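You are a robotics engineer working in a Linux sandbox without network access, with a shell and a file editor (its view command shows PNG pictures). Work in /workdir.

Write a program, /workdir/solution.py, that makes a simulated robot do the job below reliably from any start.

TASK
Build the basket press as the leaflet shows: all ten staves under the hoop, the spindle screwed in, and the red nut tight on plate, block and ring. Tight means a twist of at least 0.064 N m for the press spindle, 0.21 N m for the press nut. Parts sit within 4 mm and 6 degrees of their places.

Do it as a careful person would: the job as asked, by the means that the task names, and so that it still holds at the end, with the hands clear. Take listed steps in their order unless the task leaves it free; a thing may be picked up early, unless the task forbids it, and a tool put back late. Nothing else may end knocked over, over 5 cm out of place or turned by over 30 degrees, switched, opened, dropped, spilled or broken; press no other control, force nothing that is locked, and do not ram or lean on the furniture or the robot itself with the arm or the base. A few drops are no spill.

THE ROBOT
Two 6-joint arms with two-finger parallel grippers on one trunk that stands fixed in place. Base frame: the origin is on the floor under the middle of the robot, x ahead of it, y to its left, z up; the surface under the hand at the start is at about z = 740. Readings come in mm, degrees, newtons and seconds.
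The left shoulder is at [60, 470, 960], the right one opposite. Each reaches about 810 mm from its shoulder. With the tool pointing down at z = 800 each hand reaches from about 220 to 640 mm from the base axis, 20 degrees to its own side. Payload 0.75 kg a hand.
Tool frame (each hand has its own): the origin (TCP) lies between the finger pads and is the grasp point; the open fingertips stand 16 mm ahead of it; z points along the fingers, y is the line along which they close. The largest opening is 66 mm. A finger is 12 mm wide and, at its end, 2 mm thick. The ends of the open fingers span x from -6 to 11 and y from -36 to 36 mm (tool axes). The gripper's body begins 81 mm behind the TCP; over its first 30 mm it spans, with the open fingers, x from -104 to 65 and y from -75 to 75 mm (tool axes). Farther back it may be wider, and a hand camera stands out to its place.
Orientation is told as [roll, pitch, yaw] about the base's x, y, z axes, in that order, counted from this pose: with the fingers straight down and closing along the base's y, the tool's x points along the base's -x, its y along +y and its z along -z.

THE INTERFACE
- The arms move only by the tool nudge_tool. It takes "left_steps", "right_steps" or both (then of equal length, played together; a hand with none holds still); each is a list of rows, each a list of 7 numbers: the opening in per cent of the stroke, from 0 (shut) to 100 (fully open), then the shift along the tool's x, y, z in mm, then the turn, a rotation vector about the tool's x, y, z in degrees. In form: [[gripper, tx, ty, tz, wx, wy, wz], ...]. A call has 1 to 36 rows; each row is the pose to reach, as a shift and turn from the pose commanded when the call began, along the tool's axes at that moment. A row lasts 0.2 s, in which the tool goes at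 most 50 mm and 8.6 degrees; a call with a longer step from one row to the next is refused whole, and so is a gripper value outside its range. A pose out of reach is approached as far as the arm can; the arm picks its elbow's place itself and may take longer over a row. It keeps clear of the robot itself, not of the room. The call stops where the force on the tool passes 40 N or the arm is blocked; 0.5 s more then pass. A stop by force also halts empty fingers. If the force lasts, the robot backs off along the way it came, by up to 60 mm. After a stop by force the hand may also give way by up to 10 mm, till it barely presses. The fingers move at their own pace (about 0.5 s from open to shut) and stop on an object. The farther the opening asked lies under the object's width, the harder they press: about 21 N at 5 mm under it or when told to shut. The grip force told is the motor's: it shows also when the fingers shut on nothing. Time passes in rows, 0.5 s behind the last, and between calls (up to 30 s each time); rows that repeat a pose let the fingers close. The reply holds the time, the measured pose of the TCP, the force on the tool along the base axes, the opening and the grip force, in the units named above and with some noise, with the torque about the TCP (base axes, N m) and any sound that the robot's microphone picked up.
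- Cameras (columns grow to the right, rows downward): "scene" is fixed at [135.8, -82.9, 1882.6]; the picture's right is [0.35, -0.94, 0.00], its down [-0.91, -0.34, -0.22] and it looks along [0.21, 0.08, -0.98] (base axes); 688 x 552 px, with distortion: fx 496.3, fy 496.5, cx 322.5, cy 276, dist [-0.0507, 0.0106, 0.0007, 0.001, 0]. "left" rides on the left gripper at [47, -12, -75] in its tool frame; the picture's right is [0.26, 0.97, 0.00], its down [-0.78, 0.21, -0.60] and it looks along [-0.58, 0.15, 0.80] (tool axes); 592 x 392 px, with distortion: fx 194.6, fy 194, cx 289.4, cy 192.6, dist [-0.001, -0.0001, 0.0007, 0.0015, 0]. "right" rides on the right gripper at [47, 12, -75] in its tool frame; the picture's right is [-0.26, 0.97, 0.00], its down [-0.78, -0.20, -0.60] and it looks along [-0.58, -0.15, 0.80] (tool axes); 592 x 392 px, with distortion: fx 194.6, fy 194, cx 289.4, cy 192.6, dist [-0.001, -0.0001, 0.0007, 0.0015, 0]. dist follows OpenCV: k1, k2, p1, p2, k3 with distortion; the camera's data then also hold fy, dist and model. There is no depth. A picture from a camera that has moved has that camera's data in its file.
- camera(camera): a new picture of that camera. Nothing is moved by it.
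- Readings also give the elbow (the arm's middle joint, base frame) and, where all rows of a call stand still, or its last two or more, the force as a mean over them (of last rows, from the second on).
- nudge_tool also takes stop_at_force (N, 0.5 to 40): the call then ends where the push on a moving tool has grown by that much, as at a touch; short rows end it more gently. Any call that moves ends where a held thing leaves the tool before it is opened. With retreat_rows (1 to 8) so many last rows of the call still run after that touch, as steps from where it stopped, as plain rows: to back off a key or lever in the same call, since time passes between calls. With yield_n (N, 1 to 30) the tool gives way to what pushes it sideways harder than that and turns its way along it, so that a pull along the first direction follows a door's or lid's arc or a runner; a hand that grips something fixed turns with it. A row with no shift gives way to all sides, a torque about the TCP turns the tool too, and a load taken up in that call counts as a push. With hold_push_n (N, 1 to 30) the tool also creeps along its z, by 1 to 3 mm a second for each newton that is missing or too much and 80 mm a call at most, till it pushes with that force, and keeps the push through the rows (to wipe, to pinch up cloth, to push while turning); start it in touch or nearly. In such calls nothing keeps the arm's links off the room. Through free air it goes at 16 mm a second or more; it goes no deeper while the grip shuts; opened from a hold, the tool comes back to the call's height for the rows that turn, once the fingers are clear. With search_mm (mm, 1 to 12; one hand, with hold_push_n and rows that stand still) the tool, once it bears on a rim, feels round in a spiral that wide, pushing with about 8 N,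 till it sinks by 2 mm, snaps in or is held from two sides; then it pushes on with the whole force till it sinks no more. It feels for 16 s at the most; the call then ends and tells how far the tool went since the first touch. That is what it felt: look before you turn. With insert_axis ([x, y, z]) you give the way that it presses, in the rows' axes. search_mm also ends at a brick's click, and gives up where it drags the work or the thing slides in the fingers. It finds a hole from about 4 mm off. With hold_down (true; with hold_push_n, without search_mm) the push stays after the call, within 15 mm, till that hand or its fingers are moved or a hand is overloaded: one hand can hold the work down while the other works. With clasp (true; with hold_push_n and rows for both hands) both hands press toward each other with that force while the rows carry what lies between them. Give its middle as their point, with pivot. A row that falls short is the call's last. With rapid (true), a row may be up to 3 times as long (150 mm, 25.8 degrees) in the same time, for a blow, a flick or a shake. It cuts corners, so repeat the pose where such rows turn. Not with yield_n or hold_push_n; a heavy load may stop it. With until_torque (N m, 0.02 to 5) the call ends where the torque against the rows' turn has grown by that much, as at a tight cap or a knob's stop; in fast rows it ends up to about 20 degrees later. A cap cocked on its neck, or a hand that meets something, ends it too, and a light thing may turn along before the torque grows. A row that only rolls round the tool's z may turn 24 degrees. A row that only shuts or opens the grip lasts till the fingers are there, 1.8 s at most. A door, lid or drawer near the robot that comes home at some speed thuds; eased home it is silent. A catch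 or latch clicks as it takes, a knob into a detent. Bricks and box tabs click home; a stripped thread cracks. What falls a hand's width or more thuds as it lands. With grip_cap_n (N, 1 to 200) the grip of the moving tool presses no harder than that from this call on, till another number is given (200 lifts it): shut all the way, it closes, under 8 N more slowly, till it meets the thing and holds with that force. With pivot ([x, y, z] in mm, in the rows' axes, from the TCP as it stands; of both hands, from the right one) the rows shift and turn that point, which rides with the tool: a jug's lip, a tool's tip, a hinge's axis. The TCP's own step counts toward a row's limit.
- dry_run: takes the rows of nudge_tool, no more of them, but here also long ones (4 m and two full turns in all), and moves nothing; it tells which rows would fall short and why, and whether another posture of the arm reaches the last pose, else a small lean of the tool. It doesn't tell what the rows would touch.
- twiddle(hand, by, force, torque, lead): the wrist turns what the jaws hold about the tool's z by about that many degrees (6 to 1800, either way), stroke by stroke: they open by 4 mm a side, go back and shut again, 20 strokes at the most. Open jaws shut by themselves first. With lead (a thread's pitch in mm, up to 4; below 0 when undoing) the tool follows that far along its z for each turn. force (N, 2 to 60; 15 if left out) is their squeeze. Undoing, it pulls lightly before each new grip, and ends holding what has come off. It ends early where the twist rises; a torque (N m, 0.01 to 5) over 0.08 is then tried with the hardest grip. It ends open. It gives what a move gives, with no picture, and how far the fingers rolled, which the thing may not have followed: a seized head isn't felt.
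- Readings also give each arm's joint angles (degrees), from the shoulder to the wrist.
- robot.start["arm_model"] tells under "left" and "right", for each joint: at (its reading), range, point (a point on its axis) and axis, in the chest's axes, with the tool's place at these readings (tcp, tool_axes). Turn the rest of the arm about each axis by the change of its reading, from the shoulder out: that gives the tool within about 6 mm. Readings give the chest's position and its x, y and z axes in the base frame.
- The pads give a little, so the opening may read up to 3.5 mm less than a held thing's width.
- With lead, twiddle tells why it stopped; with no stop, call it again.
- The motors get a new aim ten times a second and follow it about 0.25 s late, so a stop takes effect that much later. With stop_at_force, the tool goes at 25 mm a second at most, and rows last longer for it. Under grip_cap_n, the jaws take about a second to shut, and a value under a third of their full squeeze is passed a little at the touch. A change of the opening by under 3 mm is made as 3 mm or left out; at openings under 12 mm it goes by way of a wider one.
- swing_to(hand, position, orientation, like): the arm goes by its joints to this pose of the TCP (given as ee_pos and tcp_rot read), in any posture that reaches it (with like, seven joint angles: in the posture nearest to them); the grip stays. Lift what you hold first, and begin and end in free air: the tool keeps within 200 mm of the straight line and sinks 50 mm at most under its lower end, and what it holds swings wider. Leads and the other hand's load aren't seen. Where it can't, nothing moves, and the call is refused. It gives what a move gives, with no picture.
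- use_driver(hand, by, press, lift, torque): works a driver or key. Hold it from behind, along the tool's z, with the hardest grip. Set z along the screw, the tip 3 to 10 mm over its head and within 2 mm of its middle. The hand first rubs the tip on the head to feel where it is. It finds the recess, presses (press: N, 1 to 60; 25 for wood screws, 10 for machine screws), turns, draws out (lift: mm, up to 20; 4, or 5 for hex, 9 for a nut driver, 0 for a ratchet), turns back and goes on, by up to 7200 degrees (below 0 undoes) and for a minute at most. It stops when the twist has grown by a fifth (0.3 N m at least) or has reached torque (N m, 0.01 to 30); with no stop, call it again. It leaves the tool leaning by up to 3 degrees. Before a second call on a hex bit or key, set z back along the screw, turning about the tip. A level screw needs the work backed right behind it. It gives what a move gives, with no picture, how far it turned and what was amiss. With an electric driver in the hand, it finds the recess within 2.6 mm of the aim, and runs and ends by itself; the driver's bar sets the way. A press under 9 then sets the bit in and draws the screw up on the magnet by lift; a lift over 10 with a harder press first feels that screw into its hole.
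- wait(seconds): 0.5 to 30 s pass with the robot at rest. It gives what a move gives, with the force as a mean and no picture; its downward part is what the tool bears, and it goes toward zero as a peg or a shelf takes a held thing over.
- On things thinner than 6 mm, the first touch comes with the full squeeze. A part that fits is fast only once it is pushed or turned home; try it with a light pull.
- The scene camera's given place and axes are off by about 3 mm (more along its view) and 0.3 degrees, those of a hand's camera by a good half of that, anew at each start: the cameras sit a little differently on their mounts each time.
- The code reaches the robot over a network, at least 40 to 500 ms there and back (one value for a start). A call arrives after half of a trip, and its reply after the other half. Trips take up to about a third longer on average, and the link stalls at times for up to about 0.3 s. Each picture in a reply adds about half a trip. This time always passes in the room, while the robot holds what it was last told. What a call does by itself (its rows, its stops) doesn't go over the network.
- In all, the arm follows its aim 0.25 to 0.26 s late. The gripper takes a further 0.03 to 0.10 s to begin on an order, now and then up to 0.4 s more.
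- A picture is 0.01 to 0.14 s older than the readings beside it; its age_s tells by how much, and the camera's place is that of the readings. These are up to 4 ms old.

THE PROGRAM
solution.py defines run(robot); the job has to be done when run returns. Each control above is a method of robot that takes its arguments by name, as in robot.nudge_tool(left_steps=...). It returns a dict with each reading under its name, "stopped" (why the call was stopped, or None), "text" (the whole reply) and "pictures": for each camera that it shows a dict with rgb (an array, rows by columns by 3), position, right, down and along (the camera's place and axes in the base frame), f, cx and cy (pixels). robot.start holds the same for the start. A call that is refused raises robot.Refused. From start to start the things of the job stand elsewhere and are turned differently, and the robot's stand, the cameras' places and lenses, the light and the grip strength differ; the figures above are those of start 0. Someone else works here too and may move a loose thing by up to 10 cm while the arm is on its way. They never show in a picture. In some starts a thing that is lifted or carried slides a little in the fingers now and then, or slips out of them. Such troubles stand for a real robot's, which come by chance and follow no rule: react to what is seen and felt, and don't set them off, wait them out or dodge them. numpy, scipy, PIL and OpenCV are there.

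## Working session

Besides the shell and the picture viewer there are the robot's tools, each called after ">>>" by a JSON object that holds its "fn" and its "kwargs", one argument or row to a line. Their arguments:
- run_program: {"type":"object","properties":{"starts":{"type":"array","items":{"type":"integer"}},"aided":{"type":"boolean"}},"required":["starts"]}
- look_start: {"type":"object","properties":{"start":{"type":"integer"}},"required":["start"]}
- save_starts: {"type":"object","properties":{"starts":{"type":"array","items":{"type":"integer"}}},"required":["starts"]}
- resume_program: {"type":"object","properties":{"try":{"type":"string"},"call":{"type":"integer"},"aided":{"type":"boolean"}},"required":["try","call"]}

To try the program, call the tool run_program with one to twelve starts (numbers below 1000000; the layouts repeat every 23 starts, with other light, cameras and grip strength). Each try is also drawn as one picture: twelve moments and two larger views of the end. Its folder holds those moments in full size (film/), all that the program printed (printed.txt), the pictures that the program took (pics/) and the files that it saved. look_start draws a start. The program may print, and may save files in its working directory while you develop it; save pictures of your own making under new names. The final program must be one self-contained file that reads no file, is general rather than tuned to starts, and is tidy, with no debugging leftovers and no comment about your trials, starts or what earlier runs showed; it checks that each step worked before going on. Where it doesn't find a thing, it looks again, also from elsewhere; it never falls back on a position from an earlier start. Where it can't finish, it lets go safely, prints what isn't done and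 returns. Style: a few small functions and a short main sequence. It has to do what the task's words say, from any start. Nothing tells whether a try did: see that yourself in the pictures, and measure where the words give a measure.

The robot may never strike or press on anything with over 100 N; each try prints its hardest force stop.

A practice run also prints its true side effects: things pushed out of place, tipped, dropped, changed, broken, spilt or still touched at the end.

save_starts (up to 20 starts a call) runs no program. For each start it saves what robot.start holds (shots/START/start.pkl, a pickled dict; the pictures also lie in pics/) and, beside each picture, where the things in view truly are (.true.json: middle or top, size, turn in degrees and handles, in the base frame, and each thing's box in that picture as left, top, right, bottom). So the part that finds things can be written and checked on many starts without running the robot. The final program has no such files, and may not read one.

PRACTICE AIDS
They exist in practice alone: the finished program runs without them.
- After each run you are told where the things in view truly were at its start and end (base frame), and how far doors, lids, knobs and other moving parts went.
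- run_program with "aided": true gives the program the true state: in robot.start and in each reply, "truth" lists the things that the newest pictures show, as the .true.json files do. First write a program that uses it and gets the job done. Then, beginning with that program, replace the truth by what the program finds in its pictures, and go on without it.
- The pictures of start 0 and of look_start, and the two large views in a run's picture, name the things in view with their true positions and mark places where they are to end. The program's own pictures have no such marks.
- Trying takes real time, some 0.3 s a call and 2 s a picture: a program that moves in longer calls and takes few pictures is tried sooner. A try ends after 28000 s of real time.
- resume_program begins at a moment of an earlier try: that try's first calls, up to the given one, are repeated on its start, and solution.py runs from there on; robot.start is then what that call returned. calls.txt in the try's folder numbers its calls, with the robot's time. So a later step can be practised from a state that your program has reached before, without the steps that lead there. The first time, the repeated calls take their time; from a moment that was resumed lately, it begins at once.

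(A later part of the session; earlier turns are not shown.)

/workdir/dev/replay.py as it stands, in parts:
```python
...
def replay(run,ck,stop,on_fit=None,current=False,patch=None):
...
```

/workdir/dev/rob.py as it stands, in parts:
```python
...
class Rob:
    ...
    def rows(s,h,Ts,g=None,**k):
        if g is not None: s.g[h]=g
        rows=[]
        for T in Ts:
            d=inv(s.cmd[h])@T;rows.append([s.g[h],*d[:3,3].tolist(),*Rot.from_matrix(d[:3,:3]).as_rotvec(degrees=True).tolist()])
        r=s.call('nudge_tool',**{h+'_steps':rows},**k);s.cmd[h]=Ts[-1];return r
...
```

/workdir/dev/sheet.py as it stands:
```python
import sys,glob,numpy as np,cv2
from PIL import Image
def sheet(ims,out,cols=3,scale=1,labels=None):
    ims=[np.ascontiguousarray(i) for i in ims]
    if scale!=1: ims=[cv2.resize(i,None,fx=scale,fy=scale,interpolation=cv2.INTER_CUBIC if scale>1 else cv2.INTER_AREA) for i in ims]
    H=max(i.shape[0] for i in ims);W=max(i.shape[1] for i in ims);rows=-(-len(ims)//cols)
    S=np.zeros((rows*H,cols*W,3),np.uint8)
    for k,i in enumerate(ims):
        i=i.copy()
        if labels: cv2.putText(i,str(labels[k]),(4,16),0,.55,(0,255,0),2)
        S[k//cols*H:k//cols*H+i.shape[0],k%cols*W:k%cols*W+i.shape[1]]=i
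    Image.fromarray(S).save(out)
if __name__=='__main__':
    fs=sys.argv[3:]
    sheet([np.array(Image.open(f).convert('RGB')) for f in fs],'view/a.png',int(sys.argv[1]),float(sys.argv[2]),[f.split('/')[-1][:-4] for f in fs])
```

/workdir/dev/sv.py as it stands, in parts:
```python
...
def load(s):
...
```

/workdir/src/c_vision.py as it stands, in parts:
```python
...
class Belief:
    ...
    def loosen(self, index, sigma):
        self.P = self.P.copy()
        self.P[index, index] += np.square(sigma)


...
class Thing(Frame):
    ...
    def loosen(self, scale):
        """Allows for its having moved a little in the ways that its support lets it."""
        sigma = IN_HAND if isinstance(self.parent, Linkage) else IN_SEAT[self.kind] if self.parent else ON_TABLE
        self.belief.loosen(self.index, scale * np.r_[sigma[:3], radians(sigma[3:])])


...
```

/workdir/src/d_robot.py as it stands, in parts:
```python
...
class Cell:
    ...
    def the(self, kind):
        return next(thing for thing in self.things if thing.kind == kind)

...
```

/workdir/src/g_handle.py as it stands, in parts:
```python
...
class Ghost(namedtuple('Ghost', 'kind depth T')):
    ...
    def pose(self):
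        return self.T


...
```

```bash
cd /workdir; ls; ls dev; cat dev/build.py dev/o.py dev/moves.py; ls runs 2>/dev/null | tail; ls -d */ 
```

```text
dev
pics
runs
shots
solution.py
src
start0
view
B0.pkl
C0.pkl
V.pkl
V2.pkl
__pycache__
ba.py
ba2.py
ba3.py
basepos.py
build.py
crop.py
ctl.py
ctl2.py
dims.py
dims2.py
dry.py
ed.py
exp.py
fake.py
g1.py
g2.py
g3.py
kin.py
lib.py
logbot.py
mont.py
mont2.py
moved.py
moves.py
o.py
places.json
rep.py
replay.py
rob.py
sheet.py
sv.py
t1.py
t10.py
t11.py
t12.py
t13.py
t14.py
t15.py
t16.py
t17.py
t18.py
t19.py
t2.py
t20.py
t21.py
t22.py
t3.py
t4.py
t5.py
t6.py
t7.py
t8.py
t9.py
tab.py
tail.py
tune.py
tune2.py
u1.py
u2.py
u3.py
u4.py
u5.py
u6.py
u7.py
u8.py
u9.py
vis.py
"build.py [final | RUN CALL]"
import glob,sys,re
def source(final=False,resume=None):
    s='\n\n'.join(open(f).read() for f in sorted(glob.glob('/workdir/src/*.py')))
    if final: return ''.join(l for l in s.splitlines(True) if not l.rstrip().endswith('#dbg'))
    return s+open('/workdir/dev/tail.py').read().replace('RESUME = None','RESUME = %r'%(resume,))
if __name__=='__main__':
    a=sys.argv[1:]
    s=source(a==['final'],(a[0],int(a[1])) if len(a)==2 else None);compile(s,'solution.py','exec')
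    open('/workdir/solution.py','w').write(s);print(len(s.splitlines()),'lines')
"o.py RUN first last [exclude regex]: compact log"
import sys,re
run,a,b=sys.argv[1],int(sys.argv[2]),int(sys.argv[3]);ex=sys.argv[4] if len(sys.argv)>4 else 'down \\[|leave|approach'
out=[];last=None
for l in open(run if '/' in run else f'/workdir/runs/{run}/o.txt'):
    m=re.match(r'\s*(\d+) (.*)',l)
    if not m: out.append(l.rstrip());continue
    n,t=int(m[1]),m[2]
    if not a<=n<=b or re.search(ex,t): continue
    t=re.sub(r'\s+',' ',t).strip().replace('[ ','[').replace(' ]',']').replace('. ',' ').replace('.]',']').replace('-0 ','0 ').replace('TRUE ','T').replace('fit ','').replace('(mine ','m').replace('])',']')
    t=re.sub(r' t=\d+ cpu=\d+','',t);t=re.sub(r'(?<![\d.])0\.(\d\d)',r'.\1',t);t=re.sub(r' ([lrs])\d+:[.\d]+/',r' \1',t)
    if n==last: out[-1]+=' | '+t
    else: out.append(f'{n} {t}')
    last=n
print('\n'.join(o[:330] for o in out))
"moves.py RUN [first last]: when the true things moved"
import sys,pickle,numpy as np
log=pickle.load(open(f'/workdir/runs/{sys.argv[1]}/log.pkl','rb'));a,b=map(int,sys.argv[2:4]) if len(sys.argv)>2 else (0,9999)
last=None
for n,name,k,r in log:
    t=r.get('truth')
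    if not t or not a<=n<=b: continue
    s=[(x['name'],tuple(np.round(x['centre']).astype(int).tolist()),round(x['yaw'])) for x in t]
    if last is not None:
        new=[x for x in s if all(x[0]!=y[0] or np.linalg.norm(np.subtract(x[1],y[1]))>1.5 for y in last)]
        if new: print(n,name,' '.join('%s%s/%d'%(x[0].split()[-1],x[1],x[2]) for x in new).replace(', ',','))
        last=[y for y in last if all(x[0]!=y[0] or np.linalg.norm(np.subtract(x[1],y[1]))>25 for x in s)]+s
    else: last=s
031_start3
031_start8
032_start0
032_start5
033_start0
033_start5
034_start28
034_start31
034_start33
034_start44
dev/
pics/
runs/
shots/
src/
start0/
view/
```

```bash
cd /workdir; cat dev/tail.py; ls runs/034_start33; python3 dev/moves.py 034_start28 330 400; python3 dev/o.py 034_start28 345 370 'down \['
```

```text
# ================================================================ development only
import pickle, sys, types, time, os, traceback
np.set_printoptions(suppress=True, linewidth=200, precision=1)
RESUME = None
OUT, LOG = [], []


def say(*a):
    if not OUT:
        OUT.append(open('o.txt', 'w'))
    print('%4d' % LOG[0].n if LOG else '', *a, file=OUT[0], flush=True)


def err(A, B):
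    E = inv(B) @ A
    return np.r_[E[:3, 3], np.degrees(rotvec(E[:3, :3]))]


def now(cell):
    return 't=%.0f cpu=%.0f' % (cell.robot.time, time.process_time())


def truth(cell, thing):
    name = dict(ring='thrust', holder='spindle', rack='stave holder', stave='oak').get(thing.kind, thing.kind)
    c = tf(thing.pose(), thing.body.middle)
    found = [t for t in cell.robot.truth if name in t['name']]
    if not found:
        return ''
    t = min(found, key=lambda t: norm(t['centre'] - c))
    return 'TRUE %s yaw %.0f tilt %s (mine %s)' % (np.array(t['centre']), t['yaw'], t['tilt'], c - t['centre'])


def describe(p):
    if p.arm is None:
        return 'NONE'
    R = p.grip.tool
    text = '%s%.0f/w%.0f/t%.0f/z%.0f' % (p.arm.side[0].upper(), p.cost, p.grip.width, np.degrees(np.arctan2(-R[2, 0], -R[2, 2])), R[2, 3])
    return text + ('/d%d' % p.give.choice[1] if p.give and p.give.choice else '')


def register():
    module = sys.modules['prog'] = types.ModuleType('prog')
    for k, v in list(globals().items()):
        if isinstance(v, type) and v.__module__.split('.')[0] not in ('scipy', 'numpy', 'itertools', 'functools', 'collections', 'contextlib'):
            v.__module__ = 'prog'
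            setattr(module, k, v)


def mark(cell, undone=None):
    if undone is not None:
        cell.undone = undone
    robot, cell.robot = cell.robot, None
    register()
    pickle.dump(cell, open('ck%04d.pkl' % robot.n, 'wb'))
    cell.robot = robot
    robot.save()
    return now(cell)


def resumed(cell, undone):
    if RESUME:
        register()
        robot, cell = cell.robot, pickle.load(open('/workdir/runs/%s/ck%04d.pkl' % RESUME, 'rb'))
        cell.robot, robot.n, undone = robot, RESUME[1], cell.undone
        for thing in cell.things:
            thing.body = BODIES[thing.kind]
        if hasattr(robot.robot, 'adopt'):
            robot.robot.adopt(cell)
    return cell, undone


class Log:
    def __init__(s, robot):
        s.robot, s.start, s.Refused, s.n, s.time, s.truth = robot, dict(robot.start), robot.Refused, 0, 0, []
        if RESUME:
            s.start = pickle.load(open('/workdir/runs/%s/start.pkl' % RESUME[0], 'rb'))
        pickle.dump(s.start, open('start.pkl', 'wb'))
        s.log = []

    def __getattr__(s, name):
        def call(**k):
            try:
                r = getattr(s.robot, name)(**k)
            except s.robot.Refused as e:
                s.log.append((s.n, name, k, {'refused': str(e)}))
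                say('REFUSED', name, e)
                raise
            s.n += 1
            s.time, s.truth = r.get('time', s.time), r.get('truth') or s.truth
            for cam, p in r.get('pictures', {}).items():
                p['tag'] = (cam, s.n)
            s.log.append((s.n, name, k, {**r, 'pictures': {c: {**p, 'rgb': None} for c, p in r.get('pictures', {}).items()}}))
            odd = [l for l in r.get('text', '').split('\n') if l and not l.startswith(('left', 'right', 'time', 'chest', 'taken', 'stops so far'))]
            if odd or r.get('stopped'):
                say('  REPLY', name, r.get('stopped'), [l for l in odd if l != r.get('stopped')])
            return r
        return call

    def save(s):
        pickle.dump(s.log, open('log.pkl', 'wb'))


job = run


def run(robot):
    LOG[:] = [Log(robot)]
    try:
        job(LOG[0])
    except Exception:
        say(traceback.format_exc())
        raise
    finally:
        say('END t=%.0f cpu=%.0f' % (LOG[0].time, time.process_time()))
        LOG[0].save()
calls.txt
ck0000.pkl
ck0051.pkl
ck0106.pkl
ck0145.pkl
ck0177.pkl
ck0212.pkl
ck0245.pkl
ck0272.pkl
ck0311.pkl
ck0347.pkl
ck0381.pkl
ck0411.pkl
ck0458.pkl
ck0519.pkl
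ck0607.pkl
ck0692.pkl
ck0771.pkl
ck0850.pkl
ck0886.pkl
film
film.png
log.pkl
o.txt
pics
printed.txt
solution.py
start.pkl
333 nudge_tool stave(650,-12,865)/-77
334 nudge_tool stave(651,-15,857)/-78
337 nudge_tool stave(647,-13,861)/-79
338 nudge_tool stave(649,-16,860)/-79
343 nudge_tool stave(647,-17,857)/-79
344 nudge_tool stave(648,-15,862)/-78
345 nudge_tool stave(648,-17,858)/-78
348 nudge_tool stave(650,-14,859)/-78
349 nudge_tool stave(653,-16,862)/-78
350 nudge_tool stave(650,-16,857)/-78
353 nudge_tool stave(652,-14,857)/-78
354 nudge_tool stave(648,-17,853)/-78
355 nudge_tool stave(651,-14,864)/-78
356 nudge_tool stave(649,-16,851)/-78
359 nudge_tool stave(652,-17,850)/-78
362 nudge_tool stave(739,20,745)/-178
365 nudge_tool plate(677,-177,784)/-101
347 base 1 .79* r48 l169 | stave 1 .75* r90 | stave 1 .64* .45 l33 | align [3 -1.5 -2.4 0.1 -0.6 0.1] T[649 -18 858] yaw -78 tilt 1 m[-2.9 1.1 -5.2]
352 base 1 .82* r50 l165 | stave 1 .77* r90 | stave 1 .64* .58 l33 | align [1.4 -1.2 -2.8 -0.2 -0.9 0] T[650 -16 857] yaw -78 tilt 1 m[-3.3 1 -4.6]
366 stave 1 .15* .18 .36* r34 | leave right [0 0 80]
```

```bash
cd /workdir; sed -n 356,368p runs/034_start28/calls.txt | cut -c1-200; cat runs/034_start28/printed.txt | head -30; python3 - <<'E'
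import pickle,numpy as np
log=pickle.load(open('runs/034_start28/log.pkl','rb'))
last=None
for n,name,k,r in log:
    t=r.get('truth') or []
    p=[x for x in t if 'plate' in x['name']]
    if p:
        c=tuple(np.round(p[0]['centre']).tolist())
        if c!=last: print(n,name,c,p[0]['yaw'])
        last=c
    if 355<=n<=367: print('  ',n,name,r.get('time'),r.get('right_ee_pos'),r.get('right_gripper_width'),r.get('right_contact_force'),r.get('left_ee_pos'), 'plate' if p else '-')
E
```

```text
356 536.2 s nudge_tool
357 537.4 s nudge_tool
358 538.5 s nudge_tool
359 540.0 s nudge_tool
360 547.9 s nudge_tool
361 548.9 s nudge_tool
362 556.7 s nudge_tool
363 559.3 s nudge_tool
364 560.7 s nudge_tool
365 569.4 s nudge_tool
366 569.4 s camera
367 571.7 s nudge_tool
368 579.6 s nudge_tool
Trying again: the stave does not go into its place.
Stopped: neither hand can bring the stave to its place.
Not done: the first five staves, the other five staves, the hoop, centring the hoop, starting the spindle, screwing the spindle in, the plate, the block, the ring, starting the nut, tightening the nut
1 nudge_tool (667.0, -125.0, 784.0) -102.0
   355 nudge_tool 535.0 [652.7, -12.2, 913.6] 26.9 [-3.4, -3.6, 0.7] [404.3, 45.7, 910.1] plate
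   356 nudge_tool 536.2 [650.9, -13.8, 900.9] 26.9 [4.2, 3.4, -1.4] [404.3, 45.7, 910.1] plate
   357 nudge_tool 537.4 [651.0, -13.7, 900.0] 26.9 [4.8, 5.4, 1.5] [404.3, 45.7, 910.1] plate
   358 nudge_tool 538.5 [651.0, -13.7, 900.1] 26.9 [-0.3, 0.2, -0.1] [404.3, 45.7, 910.1] plate
   359 nudge_tool 540.0 [651.0, -13.6, 900.3] 36.8 [-0.8, -0.3, -0.5] [404.3, 45.7, 910.1] plate
   360 nudge_tool 547.9 [650.9, -13.5, 900.9] 36.8 [-1.8, -0.6, -0.5] [280.1, 400.4, 1085.4] plate
   361 nudge_tool 548.9 [650.9, -13.5, 901.0] 36.8 [-0.3, -0.6, 0.5] [269.8, 398.9, 1089.7] plate
   362 nudge_tool 556.7 [400.5, -342.6, 1094.4] 36.8 [3.1, 1.7, 0.6] [269.1, 399.8, 1089.6] plate
   363 nudge_tool 559.3 [269.6, -399.5, 1090.6] 36.8 [1.6, 1.2, 0.3] [269.0, 399.8, 1089.4] plate
   364 nudge_tool 560.7 [268.1, -400.1, 1090.1] 65.8 [1.5, 0.6, 1.5] [269.0, 399.8, 1089.4] plate
365 nudge_tool (677.0, -177.0, 784.0) -101.0
   365 nudge_tool 569.4 [602.5, -67.8, 885.9] 65.8 [-3.3, -1.8, 0.3] [268.7, 399.9, 1089.3] plate
   366 camera None None None None None plate
   367 nudge_tool 571.7 [602.3, -67.1, 964.6] 65.8 [1.2, 1.5, -1.3] [268.7, 400.0, 1089.3] plate
```

```bash
cd /workdir; for r in 034_start33 034_start31 034_start44; do echo == $r; grep -E "TROUBLE|REPLY|REFUSED|STEP|plan|END" runs/$r/o.txt | sed -E 's/ +/ /g; s/ cpu=[0-9]+//' | cut -c1-110 | tr '\n' ';' | cut -c1-2600; echo; done
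```

```text
== 034_start33
 0 STEP finding the parts t=0; 51 STEP the first five staves t=225; 51 plan stave L3/w10/t40/z97/d0 to seat t=225; 106 plan stave L1/w10/t20/z96/d0 to seat t=316; 145 plan stave L1/w10/t20/z96/d0 to seat t=385; 177 plan stave L1/w10/t20/z96/d0 to seat t=437; 212 plan stave L1/w10/t20/z96/d0 to seat t=496; 245 STEP the other five staves t=553; 245 plan stave L15/w28/t30/z109/d9 to seat t=553; 272 plan stave L2/w10/t40/z97/d0 to seat t=602; 311 plan stave L1/w10/t10/z95/d0 to seat t=674; 347 plan stave L1/w10/t20/z96/d0 to seat t=739; 381 plan stave L1/w10/t10/z95/d0 to seat t=791; 411 STEP the hoop t=842; 411 plan hoop L12/w16/t40/z22/d8 to seat t=842; 458 STEP centring the hoop t=917; 458 STEP starting the spindle t=917; 458 plan spindle R1/w13/t70/z73/d0 to [380. 0. 840.] t=917; 475 plan spindle L0/w13/t20/z136/d0 to seat t=961; 519 STEP screwing the spindle in t=1057; 607 STEP the plate t=1276; 607 plan plate R7/w42/t50/z91/d1 to [360. 0. 740.] t=1276; 645 plan plate L3/w42/t20/z91/d12 to seat t=1373; 692 STEP the block t=1457; 692 plan block R6/w52/t40/z24/d1 to [360. 0. 740.] t=1457; 724 plan block L2/w52/t20/z23/d3 to seat t=1521; 771 STEP the ring t=1599; 771 plan ring R8/w36/t20/z21/d1 to [360. 0. 740.] t=1599; 814 plan ring L6/w36/t30/z22/d3 to seat t=1683; 850 STEP starting the nut t=1745; 850 plan nut L2/w30/t20/z23/d0 to seat t=1745; 886 STEP tightening the nut t=1812;1016 END t=2018;

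== 034_start31
 0 STEP finding the parts t=0; 49 STEP the first five staves t=208; 49 plan stave L5/w10/t50/z96/d0 to [595.2 -21.7 782.4] t=208; 93 plan stave R7/w28/t50/z96/d0 to seat t=289; 135 plan stave L5/w28/t40/z97/d0 to seat t=360; 179 plan stave L12/w28/t30/z109/d9 to seat t=435; 208 plan stave L5/w10/t50/z104/d0 to seat t=484; 274 plan stave L5/w10/t40/z105/d5 to seat t=576; 310 STEP the other five staves t=643; 310 plan stave L7/w10/t50/z104/d9 to [493. -56.7 782.5] t=643; 374 plan stave R1/w10/t30/z97/d0 to seat t=754; 417 plan stave L8/w10/t50/z104/d9 to [493.1 -56.6 782.5] t=817; 460 plan stave R1/w10/t20/z96/d0 to seat t=895; 499 plan stave L8/w10/t50/z104/d9 to [493.1 -56.5 782.5] t=960; 533 plan stave R1/w10/t20/z96/d0 to seat t=1026; 576 plan stave L10/w10/t50/z108/d5 to seat t=1102; 616 plan stave L8/w10/t40/z105/d5 to seat t=1170; 661 STEP the hoop t=1252; 661 plan hoop R7/w16/t20/z21/d2 to seat t=1252; 711 STEP centring the hoop t=1343; 754 STEP starting the spindle t=1429; 754 plan spindle R0/w13/t30/z137/d0 to seat t=1429; 805 STEP screwing the spindle in t=1533; 889 STEP the plate t=1740; 889 plan plate R4/w42/t30/z92/d12 to seat t=1740; 941 STEP the block t=1821; 941 plan block R12/w52/t40/z24/d3 to seat t=1821; 983 STEP the ring t=1893; 983 plan ring R6/w36/t30/z22/d3 to seat t=1893;1039 STEP starting the nut t=1983;1039 plan nut R2/w30/t30/z24/d0 to seat t=1983;1096 STEP tightening the nut t=2076;1231 END t=2282;

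== 034_start44
 0 STEP finding the parts t=0; 46 STEP the first five staves t=188; 46 plan stave R5/w28/t20/z104/d0 to seat t=188; 85 plan stave R2/w10/t40/z97/d0 to seat t=259; 123 plan stave R3/w10/t30/z105/d0 to seat t=320; 162 plan stave R1/w10/t20/z96/d0 to seat t=383; 195 plan stave R1/w10/t20/z96/d0 to seat t=434; 235 STEP the other five staves t=490; 235 plan stave R1/w10/t30/z97/d0 to seat t=490; 280 plan stave R3/w10/t40/z97/d0 to seat t=558; 321 plan stave R2/w10/t40/z97/d0 to seat t=623; 366 plan stave R7/w10/t50/z104/d0 to seat t=703; 408 plan stave R9/w10/t50/z104/d9 to seat t=784; 450 STEP the hoop t=873; 450 plan hoop R8/w16/t30/z22/d8 to seat t=873; 502 STEP centring the hoop t=967; 502 STEP starting the spindle t=967; 502 plan spindle R0/w13/t20/z136/d0 to seat t=967; 561 STEP screwing the spindle in t=1099; 667 STEP the plate t=1372; 667 plan plate R3/w42/t20/z91/d12 to seat t=1372; 721 STEP the block t=1467; 721 plan block R19/w52/t50/z23/d3 to seat t=1467; 763 STEP the ring t=1552; 763 plan ring R6/w36/t10/z20/d3 to seat t=1552; 800 STEP starting the nut t=1624; 800 plan nut R2/w30/t10/z22/d0 to seat t=1624; 839 STEP tightening the nut t=1707; 966 END t=1927;
```

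```bash
cd /workdir; python3 dev/o.py 034_start31 49 310 'down \[|leave|approach|gripped|POCKET' | cut -c1-260
```

```text
49 STEP the first five staves | plan stave L5/w10/t50/z96/d0 to [595.2 -21.7 782.4]
52 rack 11 .75* l457
54 rack 11 .79* l550
65 stave 1 .93* l63 | in hand [0.7 0.1 0.8 -0.2 -0.6 0.2] T[581 233 903] yaw -83 tilt 2 m[4.2 7.8 -0.7]
67 base 1 .95* l113 | stave 1 .88* l63
73 base 1 .77* l126 r171 | stave 1 .85* l63 | stave 1 .60* .60 r30 | align [-0.7 0.5 5.3 0 0.3 0.1] T[591 -30 861] yaw -54 tilt 1 m[4.8 8.4 -0.3]
88 base 1 .78* l154 r168 | stave 1 .86* l58 | stave 1 .76* r20 | height -0.8 owed 9.9 T[592 -32 832] yaw -54 tilt 0 m[4.4 9.1 -0.4]
93 base 1 .75* l97 r165 | stave 1 .81* l61 r32 | placed [0 -0.2 -1.3 0 0 0] T[591 -32 832] yaw -54 tilt 0 m[4.5 9.7 -0.9] | plan stave R7/w28/t50/z96/d0 to seat
99 base 2 .86* r194
101 base 2 .85* r224
111 stave 1 .86* r90 | in hand [2.2 -0.1 1.8 -0.5 -3.6 -0.2] T[590 -33 887] yaw -54 tilt 1 m[5.8 11.4 -1.5]
113 rack 17 .70* .70 r75 | base 1 .91* r49 | stave 1 .80* r90
119 base 1 .78* r79 l158 | stave 1 .81* r90 | stave 1 .53* .62* l32 | align [2.3 0.2 -0.2 0.5 -1.1 0.5] T[599 -65 857] yaw -91 tilt 0 m[7.2 8.2 -1.8]
131 base 1 .80* r149 l163 | stave 1 .75* r74 | stave 1 .46* .67* l19 | height -1.9 owed 1.1 T[602 -66 832] yaw -91 tilt 1 m[6.9 8.2 -1.5]
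135 base 1 .85* r188 l163 | stave 1 .52* r60 l21 | placed [0 0 -1 0.2 0.1 -0.1] T[605 -65 832] yaw -90 tilt 3 m[1.1 9.4 -0.6] | plan stave L5/w28/t40/z97/d0 to seat
141 rack 10 .88* l396
143 rack 10 .88* l439
156 stave 1 .94* l92 | in hand [-0.4 0.3 0.3 0.3 -0.3 -0.5] T[572 273 862] yaw -83 tilt 1 m[4.7 7.2 -0.6]
158 base 2 .89* l213 | stave 1 .88* l92
164 base 2 .82* l209 r211 | stave 1 .81* l92 | stave 1 .61* .63 r33 | align [-1 -2.1 -1.2 0 0.2 -0.5] T[527 -8 856] yaw -162 tilt 0 m[4.8 7.9 -1.8]
175 base 2 .80* l201 r209 | stave 1 .82* l66 | stave 1 .58* .58 r26 | height -1.7 owed 0.7 T[528 -10 832] yaw -162 tilt 0 m[4.4 7.4 -1.2]
179 base 2 .77* l198 r208 | stave 1 .73* l61 r35 | placed [-0.4 0.1 -1.6 0 -0.1 -0.2] T[528 -10 832] yaw -162 tilt 0 m[4.2 7.7 -1.2] | plan stave L12/w28/t30/z109/d9 to seat
184 rack 9 .75* l468
186 rack 9 .77* l425
194 stave 1 .87* l72 | in hand [0.2 0.3 0.1 0.4 -2.1 -0.3] T[556 145 878] yaw -82 tilt 2 m[5.8 6.7 -0.8]
196 base 3 .86* l207 | stave 1 .81* l72
198 base 3 .89* l211 | stave 1 .88* l73 | align [-0.4 -1.1 -2.3 -0.2 0 0.1] T[497 -30 855] yaw -126 tilt 0 m[6.1 7.7 -1.8]
205 base 3 .90* l208 | stave 1 .88* l62 | height 8.8 owed 1.2 T[497 -30 843] yaw -126 tilt 1 m[6.1 7.5 -1.7]
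208 base 3 .85* l254 | stave 1 .70* l52 | placed [-0.2 0.1 -0.5 -0.2 0 -0] T[499 -32 832] yaw -126 tilt 0 m[4.9 8.8 0] | plan stave L5/w10/t50/z104/d0 to seat
211 rack 8 .77* l297
213 rack 8 .75* l399
222 stave 1 .91* l69 | in hand [-0.4 -0.1 0.2 -0.6 -0.6 0.4] T[581 192 859] yaw -81 tilt 2 m[4.7 7.3 -0.5]
224 base 4 .81* l165 | stave 1 .93* l71
230 base 4 .76* l176 r260 | stave 1 .91* l71 | stave 1 .56* .62 r53 | align [-3.9 -0.6 -1.5 0 0.1 -0.1] T[589 -29 856] yaw -53 tilt 0 m[3.4 9.3 -2.1]
235 base 4 .77* l160 r264 | stave 1 .87* l71 | stave 1 .55* .65* r57 | align [-1.1 3.2 -1.1 0.4 -0.3 0.6] T[592 -31 858] yaw -53 tilt 1 m[4.6 11.3 -3.7]
240 base 4 .76* l138 r266 | stave 1 .92* l72 | stave 1 .52* .63* r57 | align [-0.3 1.3 -0.3 0.5 -0.2 0.9] T[590 -34 860] yaw -53 tilt 1 m[5.6 12.4 -4.9]
248 wiggled [5.3 -1 13.1 0 -1.5 0.2] [1.2 -0.8 6.5]
250 base 4 .76* l145 r255 | stave 1 .88* l70 | stave 1 .47* .67* r50 | height 17.3 owed 9.9 T[590 -36 850] yaw -54 tilt 1 m[6.1 13.4 -0.3]
255 base 4 .72* .74 l146 r261 | stave 1 .90* l66 | stave 1 .51* .62* r56 | align [-1.1 1.1 -2.2 0.3 -0.1 0.2] T[590 -34 853] yaw -53 tilt 1 m[5.2 13 0.2]
262 wiggled [-0.4 2.8 12.1 0.2 0 0.2] [-2.7 2.2 0.4]
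269 base 4 .77* l226 r258 | stave 1 .91* l64 | stave 1 .47* .57* r39 | height -0.1 owed 9.2 T[593 -32 832] yaw -54 tilt 2 m[3.9 11.3 0.3]
274 base 4 .77* l146 r260 | stave 1 .70* l63 r51 | placed [0 -0.2 -1 0.1 -0.1 -0.2] T[591 -31 832] yaw -54 tilt 0 m[3.9 8.4 -0.6] | plan stave L5/w10/t40/z105/d5 to seat
279 rack 7 .80* l225
281 rack 7 .77* l342
289 stave 1 .84* l72 | in hand [-1.2 -0.2 -0.6 -0.4 -0.4 0.4] T[505 87 857] yaw -81 tilt 2 m[4.2 7.6 0]
291 base 5 .91* l238 | stave 1 .82* l74
296 base 5 .78* l253 r267 | stave 1 .82* l45 | stave 1 .61* .68 r33 | align [0.6 0 4.7 -0.3 0 0.2] T[563 -10 860] yaw -17 tilt 1 m[4.3 7.9 0.1]
306 base 5 .80* l303 r264 | stave 1 .60* .53 l10 | stave 1 .66* .62 r24 | height 1.6 owed 0.0 T[563 -11 834] yaw -17 tilt 1 m[4 8 -0]
310 base 5 .76* l245 r266 | stave 1 .75* l47 r27 | placed [0 -0.1 -0.5 0.2 0 0] T[563 -10 832] yaw -17 tilt 0 m[3.6 7.6 -0.1] | STEP the other five staves | plan stave L7/w10/t50/z104/d9 to [493 -56.7 782.5]
```

```bash
cd /workdir; cat dev/u7.py; cat dev/replay.py
```

```text
from replay import *
np.set_printoptions(suppress=True,precision=1,linewidth=200)
def patch(ns):
    g=type('G',(),ns);sight,refit,tf=ns['sight'],ns['refit'],ns['tf']
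    def error(cell,thing):
        name=dict(ring='thrust').get(thing.kind,thing.kind)
        t=[t for t in cell.robot.truth if name in t['name']][0]
        return tf(thing.pose(),thing.body.middle)-cell.the('base').pose()[:3,3]-(np.array(t['centre'])-BASE)
    def watch(cell,arm,eyes,anchor=None):
        views,share=sight(cell,eyes,anchor);b=cell.belief;x,P=b.x,b.P;h=arm.held;out=[]
        if len(views)>1:
            for sc,ls in ((1.5,0),(1.5,1),(3,1)):
                b.x,b.P=x,P
                s1=refit(views[:1],[h],[h]);h.loosen(sc);arm.link.loosen(ls);s2=refit(views[1:],[h],[h,arm.link]);out.append('%s %.2f'%(error(cell,h),s2))
        b.x,b.P=x,P;refit(views,[h],[h])
        if out: print(cell.robot.n,h.kind,error(cell,h),'|',' | '.join(out))
    ns['watch']=watch
BASE=np.array([544.7,35.2,740])
replay('033_start0',489,950,patch=patch)
"""Replays a logged try offline. replay(run, ck, stop) -> module namespace, cell; hooks: on_fit(ns,cell,views,things,share)"""
import sys,os,glob,pickle,re,numpy as np,cv2
from PIL import Image
sys.path.insert(0,'/workdir/dev')
from sheet import sheet
class Stop(BaseException): pass
class Refused(Exception): pass
def load_log(run):
    log=pickle.load(open(f'/workdir/runs/{run}/log.pkl','rb'))
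    pngs=[f for f in sorted(glob.glob(f'/workdir/runs/{run}/pics/*.png'),key=lambda f:int(os.path.basename(f).split('_')[0])) if not os.path.basename(f).startswith('000')]
    cams=[e for e in log if e[1]=='camera']
    files=dict(zip([e[0] for e in cams][::-1],pngs[::-1]))
    return log,files
class Replay:
    Refused=Refused
    def __init__(s,run,ck,stop):
        s.log,s.files=load_log(run);s.stop=stop
        s.start=pickle.load(open(f'/workdir/runs/{run}/start.pkl','rb'))
        s.i=next(i for i,e in enumerate(s.log) if e[0]>ck or 'refused' in e[3] and e[0]==ck)
    def __getattr__(s,name):
        if name=='adopt': raise AttributeError
        def call(**k):
            if s.i>=len(s.log): raise Stop
            n,nm,kw,r=s.log[s.i]
            if n>s.stop: raise Stop
            if nm!=name: print('DIVERGED at',n,nm,name);raise Stop
            s.i+=1
            if 'refused' in r: raise Refused(r['refused'])
            r=dict(r)
            if name=='camera': r['pictures']={c:{**p,'rgb':np.array(Image.open(s.files[n]).convert('RGB'))} for c,p in r['pictures'].items()}
            return r
        return call
def replay(run,ck,stop,on_fit=None,current=False,patch=None):
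    os.makedirs('/tmp/replay',exist_ok=True);os.chdir('/tmp/replay')
    if current:
        import build;src=build.source()
    else: src=open(f'/workdir/runs/{run}/solution.py').read()
    src=re.sub(r'\nRESUME = .*','\nRESUME = %r'%((run,ck),) if ck else '\nRESUME = None',src)
    if not os.path.exists(f'/workdir/runs/{run}/ck%04d.pkl'%ck): print('no checkpoint')
    ns={'__name__':'prog'};exec(compile(src,'solution.py','exec'),ns);box=[]
    res=ns['resumed']
    def resumed(c,u):
        c,u=res(c,u);box.append(c);return c,u
    ns['resumed']=resumed;ns['mark']=lambda *a:''
    if on_fit:
        refit=ns['refit']
        def hooked(views,things,*a,**k):
            share=refit(views,things,*a,**k);on_fit(ns,box[0],views,things,share);return share
        ns['refit']=hooked
    if patch: patch(ns)
    ns['Log'].save=lambda s:None
    try: ns['run'](Replay(run,ck,stop))
    except Stop: pass
    os.chdir('/workdir')
    return ns,box[0]
def paint(rgb,polys,scale=3,box=None,gamma=.7,dots=None):
    im=((rgb/255.)**gamma*255).astype(np.uint8);x0,y0,x1,y1=box or (0,0,im.shape[1],im.shape[0])
    im=cv2.resize(im[y0:y1,x0:x1],None,fx=scale,fy=scale,interpolation=cv2.INTER_CUBIC)
    f=lambda uv:(((np.clip(uv,-3000,3000)-[x0,y0]+.5)*scale-.5)*16).astype(np.int32)
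    for c,ls in polys:
        for uv in ls: cv2.polylines(im,[f(uv)],False,c,1,cv2.LINE_AA,4)
    return im
def overlay(v,things,size=None,out=520,bare=False):
    C=v.eye();L=[];sc=v.occluders()
    for t in things: L+=list(v.visible(t,C,sc)[1])
    h,w=v.image.shape[:2]
    c=np.array(L)[:,1] if L else np.array([[0,0],[w,h]]);size=int(min(size or (c.max(0)-c.min(0)).max()+40,h));c=(c.min(0)+c.max(0))/2
    x0=int(np.clip(c[0]-size/2,0,w-size));y0=int(np.clip(c[1]-size/2,0,h-size))
    return paint(v.picture['rgb'],[] if bare else [((0,255,0),L)],out/size,(x0,y0,x0+size,y0+size),.8)
if __name__=='__main__':
    "replay.py RUN kind|all calls... : overlays after the fits"
    run,kind,calls=sys.argv[1],sys.argv[2],[int(a) for a in sys.argv[3:]]
    ck=int(os.environ.get("CK",-1));ck=ck if ck>=0 else max(int(f[-8:-4]) for f in glob.glob(f'/workdir/runs/{run}/ck*.pkl') if int(f[-8:-4])<min(calls))
    ims={}
    def on_fit(ns,cell,views,things,share):
        for v in views:
            if v.tag[1] in calls and kind in ('all',things[0].kind):
                ims[v.tag[1]]=overlay(v,cell.things if kind=='all' else things,size=int(os.environ.get('SIZE',0)),out=int(os.environ.get('OUT',520)))
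    replay(run,ck,max(calls)+1,on_fit)
    sheet(list(ims.values()),'/workdir/view/a.png',min(3,len(ims)),labels=list(ims))
```

```bash
cd /workdir; export OMP_NUM_THREADS=1 OPENBLAS_NUM_THREADS=1; SIZE=130 OUT=500 python3 dev/replay.py 034_start31 all 229 230 235 240 250 255 2>&1 | tail -3
```

```text
(no output)
```

View /workdir/view/a.png

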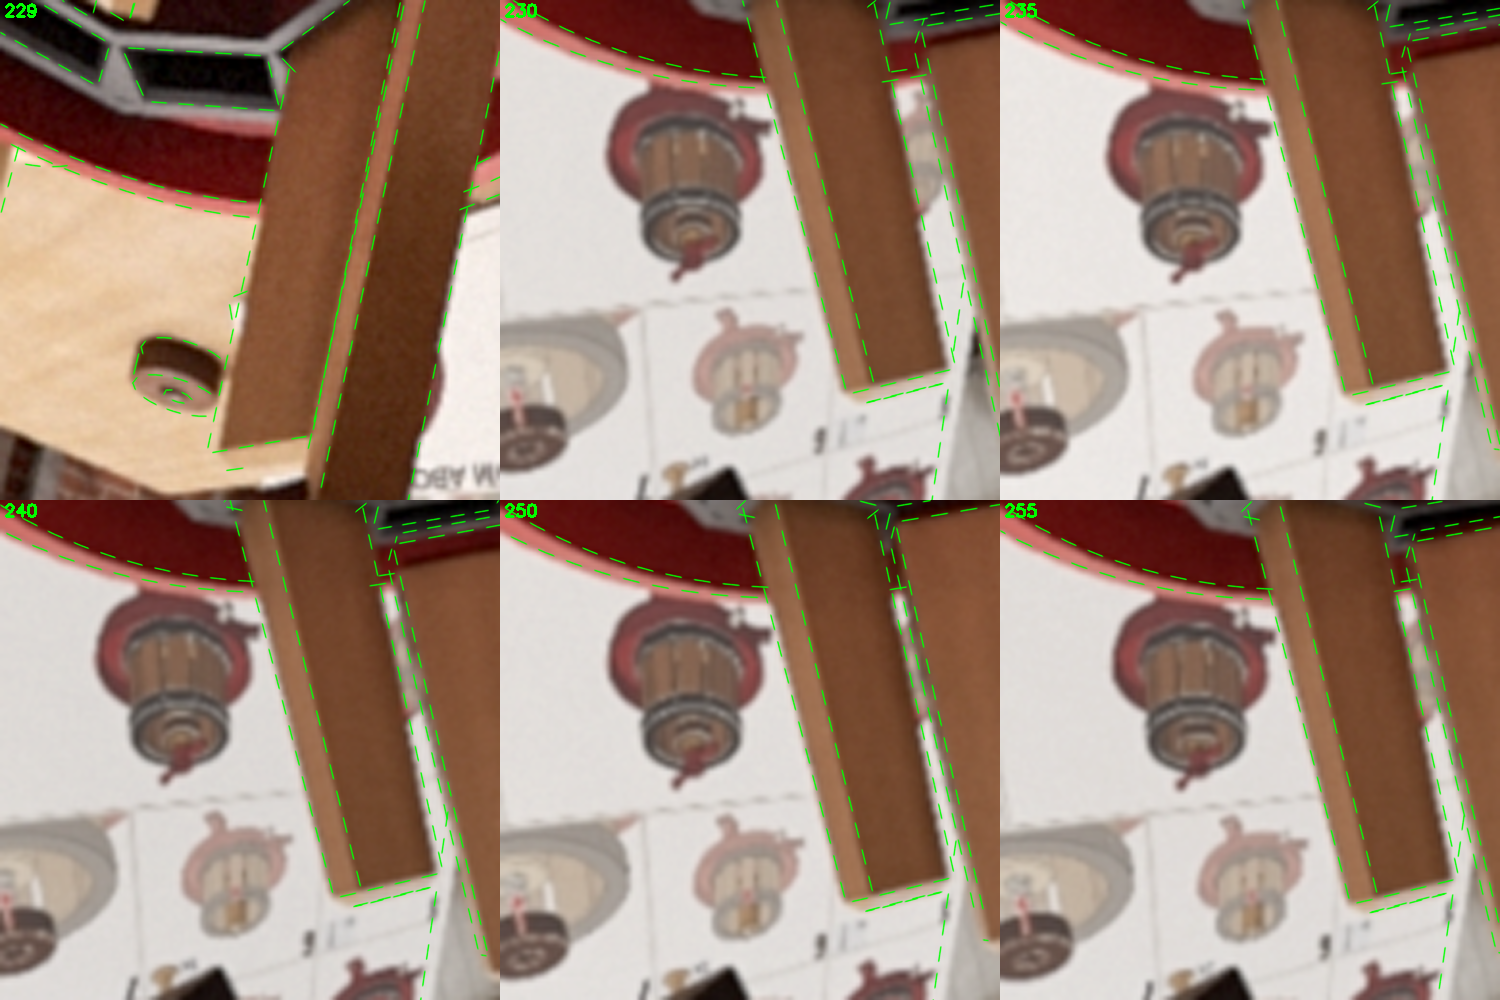

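```bash
cd /workdir; export OMP_NUM_THREADS=1 OPENBLAS_NUM_THREADS=1; SIZE=200 OUT=500 python3 dev/replay.py 034_start31 stave 229 230 235 240 250 255 2>&1 | tail -3
```

```text
(no output)
```

View /workdir/view/a.png

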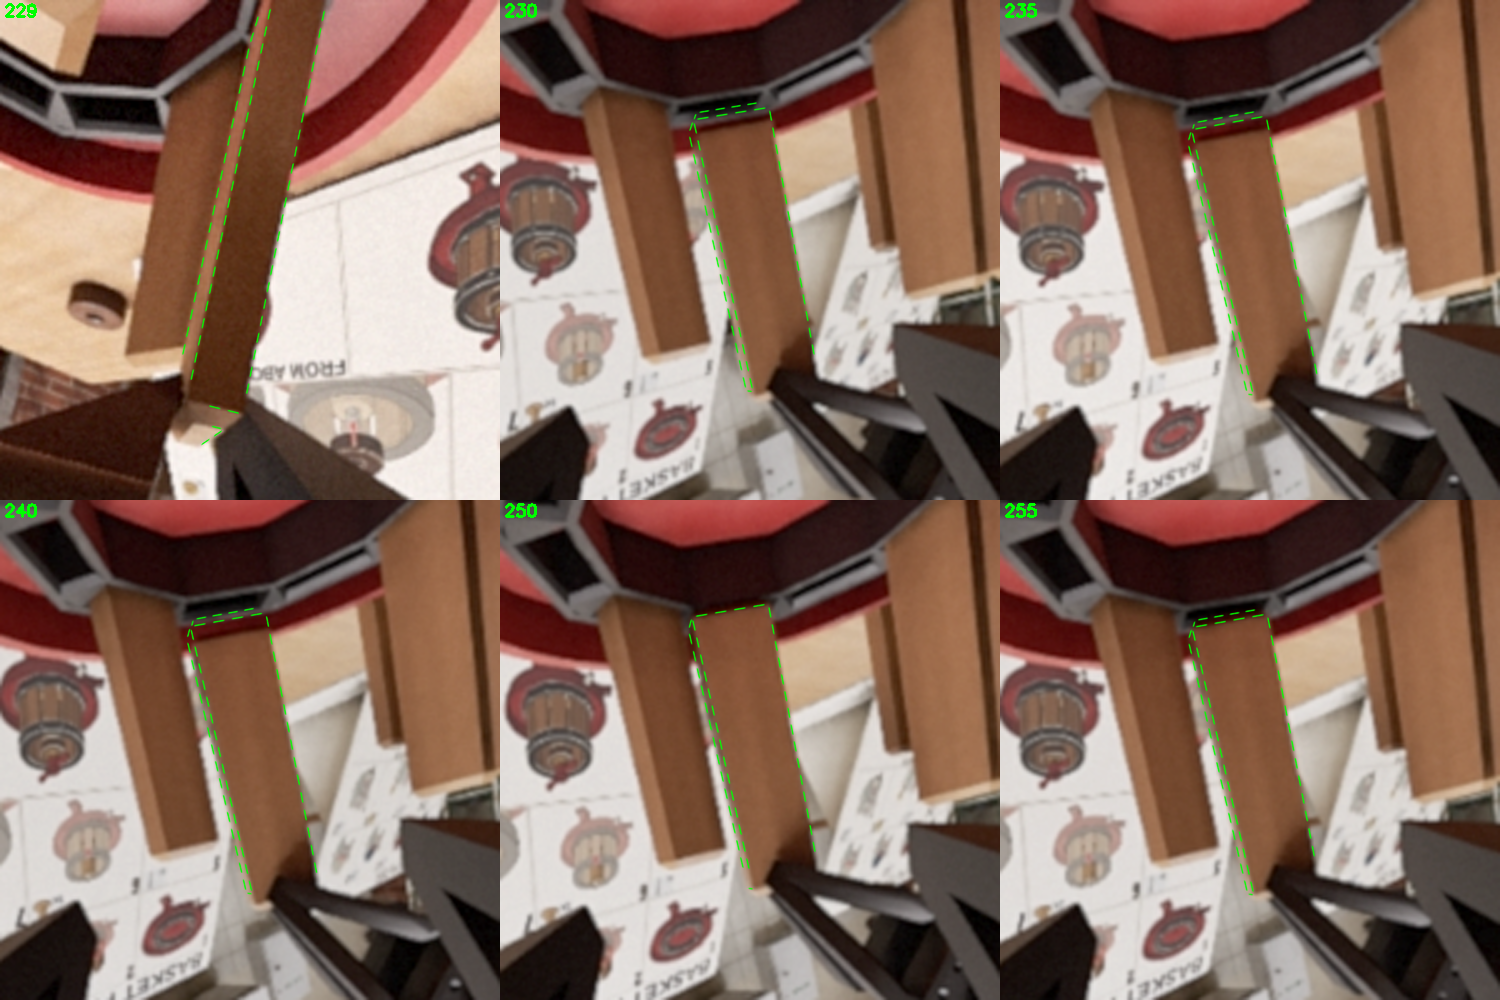

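```bash
cd /workdir; export OMP_NUM_THREADS=1 OPENBLAS_NUM_THREADS=1; python3 - <<'E'
import pickle
s=pickle.load(open('runs/034_start31/start.pkl','rb'))
for t in s['truth']: print(t['name'],t['centre'],t['yaw'],[k for k in t if k not in('name','centre','yaw')])
E
cat > dev/v1.py <<'E'
"v1.py RUN: errors of watch variants"
from replay import *
np.set_printoptions(suppress=True,precision=1,linewidth=200)
run=sys.argv[1];rows=[]
def patch(ns):
    sight,refit,tf,fit_all=ns['sight'],ns['refit'],ns['tf'],ns['fit_all'];orig=ns['watch'];say=ns['say']
    def error(cell,thing,anchor):
        name=dict(ring='thrust',stave='oak').get(thing.kind,thing.kind)
        c=tf(thing.pose(),thing.body.middle)
        B=[t for t in cell.robot.start['truth'] if 'base' in t['name']][0]
        off=cell.the('base').pose()[:3,3]-np.array(BASE(cell))
        t=min([t for t in cell.robot.truth if name in t['name'] and 'holder' not in t['name']],key=lambda t:np.linalg.norm(c-off-t['centre']))
        return c-off-np.array(t['centre'])
    def BASE(cell): return TRUEBASE
    def watch(cell,arm,eyes,anchor=None):
        got=[]
        def sight2(*a,**k):
            r=sight(*a,**k);got.append((r[0],cell.belief.x,cell.belief.P));return r
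        ns['sight']=sight2
        try: orig(cell,arm,eyes,anchor)
        finally: ns['sight']=sight
        views,x,P=got[0];b=cell.belief;X,PP=b.x,b.P;h=arm.held
        if anchor is None or anchor.kind!='base': return
        out=[error(cell,h,anchor)]
        def own():
            b.x,b.P=x,P
            if h.kind!='spindle': refit(views[:1],[h],[h])
        own();out.append(error(cell,h,anchor));x1,P1=b.x,b.P
        if len(views)>1:
            for sc,ls,esc in VARIANTS:
                b.x,b.P=x1,P1;h.loosen(sc);arm.link.loosen(ls);refit(views[1:],[h],[h]*esc);out.append(error(cell,h,anchor))
        rows.append((cell.robot.n,h.kind,np.array(out)))
        b.x,b.P=X,PP
    ns['watch']=watch
VARIANTS=[(0,0,0),(0,0,1),(1,0,0),(.5,1,0),(1,1,0),(1,2,0)]
log=pickle.load(open(f'/workdir/runs/{run}/log.pkl','rb'))
sp=[t for e in log[-200:] for t in e[3].get('truth') or [] if 'spindle' in t['name'] and 'holder' not in t['name']][-1]
TRUEBASE=[*sp['centre'][:2],740] if len(sys.argv)<3 else [*map(float,sys.argv[2:4]),740]
ck=sorted(int(f[-8:-4]) for f in glob.glob(f'/workdir/runs/{run}/ck*.pkl'))[1]
replay(run,ck,9999,patch=patch)
pickle.dump(rows,open(f'/tmp/v1_{run}.pkl','wb'))
E
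(for r in 034_start31 034_start44; do timeout 560 python3 dev/v1.py $r 2>&1 | tail -3 & done; wait); ls /tmp/v1_*
```

```text
oak stave [495.0, 265.0, 800.0] -83.0 ['size', 'tilt', 'foot_top_z']
oak stave [500.0, 224.0, 800.0] -83.0 ['size', 'tilt', 'foot_top_z']
oak stave [505.0, 182.0, 800.0] -83.0 ['size', 'tilt', 'foot_top_z']
oak stave [510.0, 140.0, 800.0] -83.0 ['size', 'tilt', 'foot_top_z']
oak stave [515.0, 98.0, 800.0] -83.0 ['size', 'tilt', 'foot_top_z']
oak stave [575.0, 275.0, 800.0] -83.0 ['size', 'tilt', 'foot_top_z']
oak stave [579.0, 233.0, 800.0] -83.0 ['size', 'tilt', 'foot_top_z']
oak stave [584.0, 191.0, 800.0] -83.0 ['size', 'tilt', 'foot_top_z']
oak stave [589.0, 149.0, 800.0] -83.0 ['size', 'tilt', 'foot_top_z']
oak stave [594.0, 108.0, 800.0] -83.0 ['size', 'tilt', 'foot_top_z']
basket hoop [394.0, -242.0, 749.0] 88.0 ['size', 'tilt', 'foot_top_z']
press plate [569.0, -210.0, 784.0] -63.0 ['size', 'tilt', 'foot_top_z']
pressure block [738.0, -337.0, 751.0] -97.0 ['size', 'tilt', 'foot_top_z']
thrust ring [430.0, -423.0, 745.0] 3.0 ['size', 'tilt', 'foot_top_z']
press spindle [558.0, -356.0, 819.0] -119.0 ['size', 'tilt', 'foot_top_z']
press nut [376.0, -96.0, 753.0] 8.0 ['size', 'tilt', 'foot_top_z']
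    B=[t for t in cell.robot.start['truth'] if 'base' in t['name']][0]
      ~~~~~~~~~~~~~~~~~~~~~~~~~~~~~~~~~~~~~~~~~~~~~~~~~~~~~~~~~~~~~^^^
IndexError: list index out of range
    B=[t for t in cell.robot.start['truth'] if 'base' in t['name']][0]
      ~~~~~~~~~~~~~~~~~~~~~~~~~~~~~~~~~~~~~~~~~~~~~~~~~~~~~~~~~~~~~^^^
IndexError: list index out of rangels: cannot access '/tmp/v1_*': No such file or directory
```

```bash
cd /workdir; export OMP_NUM_THREADS=1 OPENBLAS_NUM_THREADS=1; sed -i '/B=\[t for t in cell.robot.start/d' dev/v1.py
(for r in 034_start31 034_start44; do timeout 570 python3 dev/v1.py $r 2>&1 | tail -3 & done; wait); ls /tmp/v1_*
```

```text
The press is built.
The press is built.
/tmp/v1_034_start31.pkl
/tmp/v1_034_start44.pkl
```

```bash
cd /workdir; export OMP_NUM_THREADS=1 OPENBLAS_NUM_THREADS=1; (for r in 034_start33 033_start0; do timeout 570 python3 dev/v1.py $r 2>&1 | tail -3 & done; wait); cat > dev/v2.py <<'E'
import glob,pickle,numpy as np
np.set_printoptions(suppress=True,precision=1,linewidth=200)
rows=[r for f in sorted(glob.glob('/tmp/v1_*.pkl')) for r in pickle.load(open(f,'rb'))]
print('columns: run, own, then variants')
for k in ('stave','hoop','spindle','plate','block','ring','nut'):
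    E=np.array([r[2] for r in rows if r[1]==k and len(r[2])>2])
    if len(E):
        h=np.linalg.norm(E[...,:2],axis=2)
        print(k,len(E),'xy rms',np.sqrt((h**2).mean(0)),'max',h.max(0),'\n     z rms',np.sqrt((E[...,2]**2).mean(0)),'max',abs(E[...,2]).max(0))
E=np.array([r[2] for r in rows if r[1]=='stave' and len(r[2])==2]);h=np.linalg.norm(E[...,:2],axis=2)
print('stave alone',len(E),np.sqrt((h**2).mean(0)),h.max(0),np.sqrt((E[...,2]**2).mean(0)))
E
python3 dev/v2.py
```

```text
The press is built.
The press is built.
columns: run, own, then variants
stave 46 xy rms [1.9 1.7 1.5 1.7 1.4 1.5 1.4 2. ] max [4.7 3.  3.  5.8 2.9 3.4 4.1 4.6] 
     z rms [1.6 1.5 1.4 1.7 1.5 1.5 1.5 1.4] max [5.4 3.  3.  5.5 3.8 3.8 3.9 4.9]
hoop 13 xy rms [1.  1.  1.  0.9 0.8 1.4 1.2 1.9] max [2.5 1.8 1.8 1.6 1.4 2.4 1.9 3. ] 
     z rms [1.3 1.4 1.3 1.  0.7 1.5 1.5 2.2] max [3.4 3.5 3.5 2.6 2.  2.6 2.7 3.4]
spindle 15 xy rms [2.3 2.2 2.2 1.  1.6 1.3 1.2 1.5] max [6.2 5.1 5.1 2.3 4.8 2.7 2.6 2.8] 
     z rms [2.6 2.8 2.8 2.7 2.7 2.9 2.9 3. ] max [4.8 6.6 6.6 6.1 6.6 7.1 6.8 7.1]
plate 16 xy rms [1.9 1.8 1.8 1.5 1.3 1.7 1.5 2.1] max [4.4 4.4 4.4 3.2 2.3 3.7 2.7 3.4] 
     z rms [1.4 1.5 1.4 1.1 1.2 1.6 1.2 1.5] max [3.6 3.6 3.6 2.3 2.6 4.2 3.  3.6]
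block 15 xy rms [1.7 1.9 1.9 1.4 1.8 1.9 1.7 1.7] max [3.  2.5 2.5 2.3 3.  2.8 3.  3. ] 
     z rms [1.  0.8 0.8 1.3 0.8 0.8 0.8 0.9] max [2.  1.7 1.7 2.5 2.  1.7 1.9 1.8]
ring 16 xy rms [2.1 1.5 1.4 1.8 1.1 1.1 1.  1.1] max [7.4 3.  3.  6.5 2.1 2.1 2.1 2.1] 
     z rms [1.3 0.6 0.6 0.8 0.6 0.6 0.6 0.6] max [4.8 1.3 1.3 1.3 1.3 1.5 1.3 1.3]
nut 9 xy rms [1.9 1.8 1.8 1.4 1.8 1.7 1.7 1.5] max [2.6 2.6 2.6 2.1 2.6 2.6 2.6 2.3] 
     z rms [1.2 1.  1.  2.  1.  1.  1.  1. ] max [2.2 1.8 1.8 3.9 1.8 1.8 1.8 1.9]
stave alone 99 [1.8 1.8] [4.7 4.7] [2. 2.]
```

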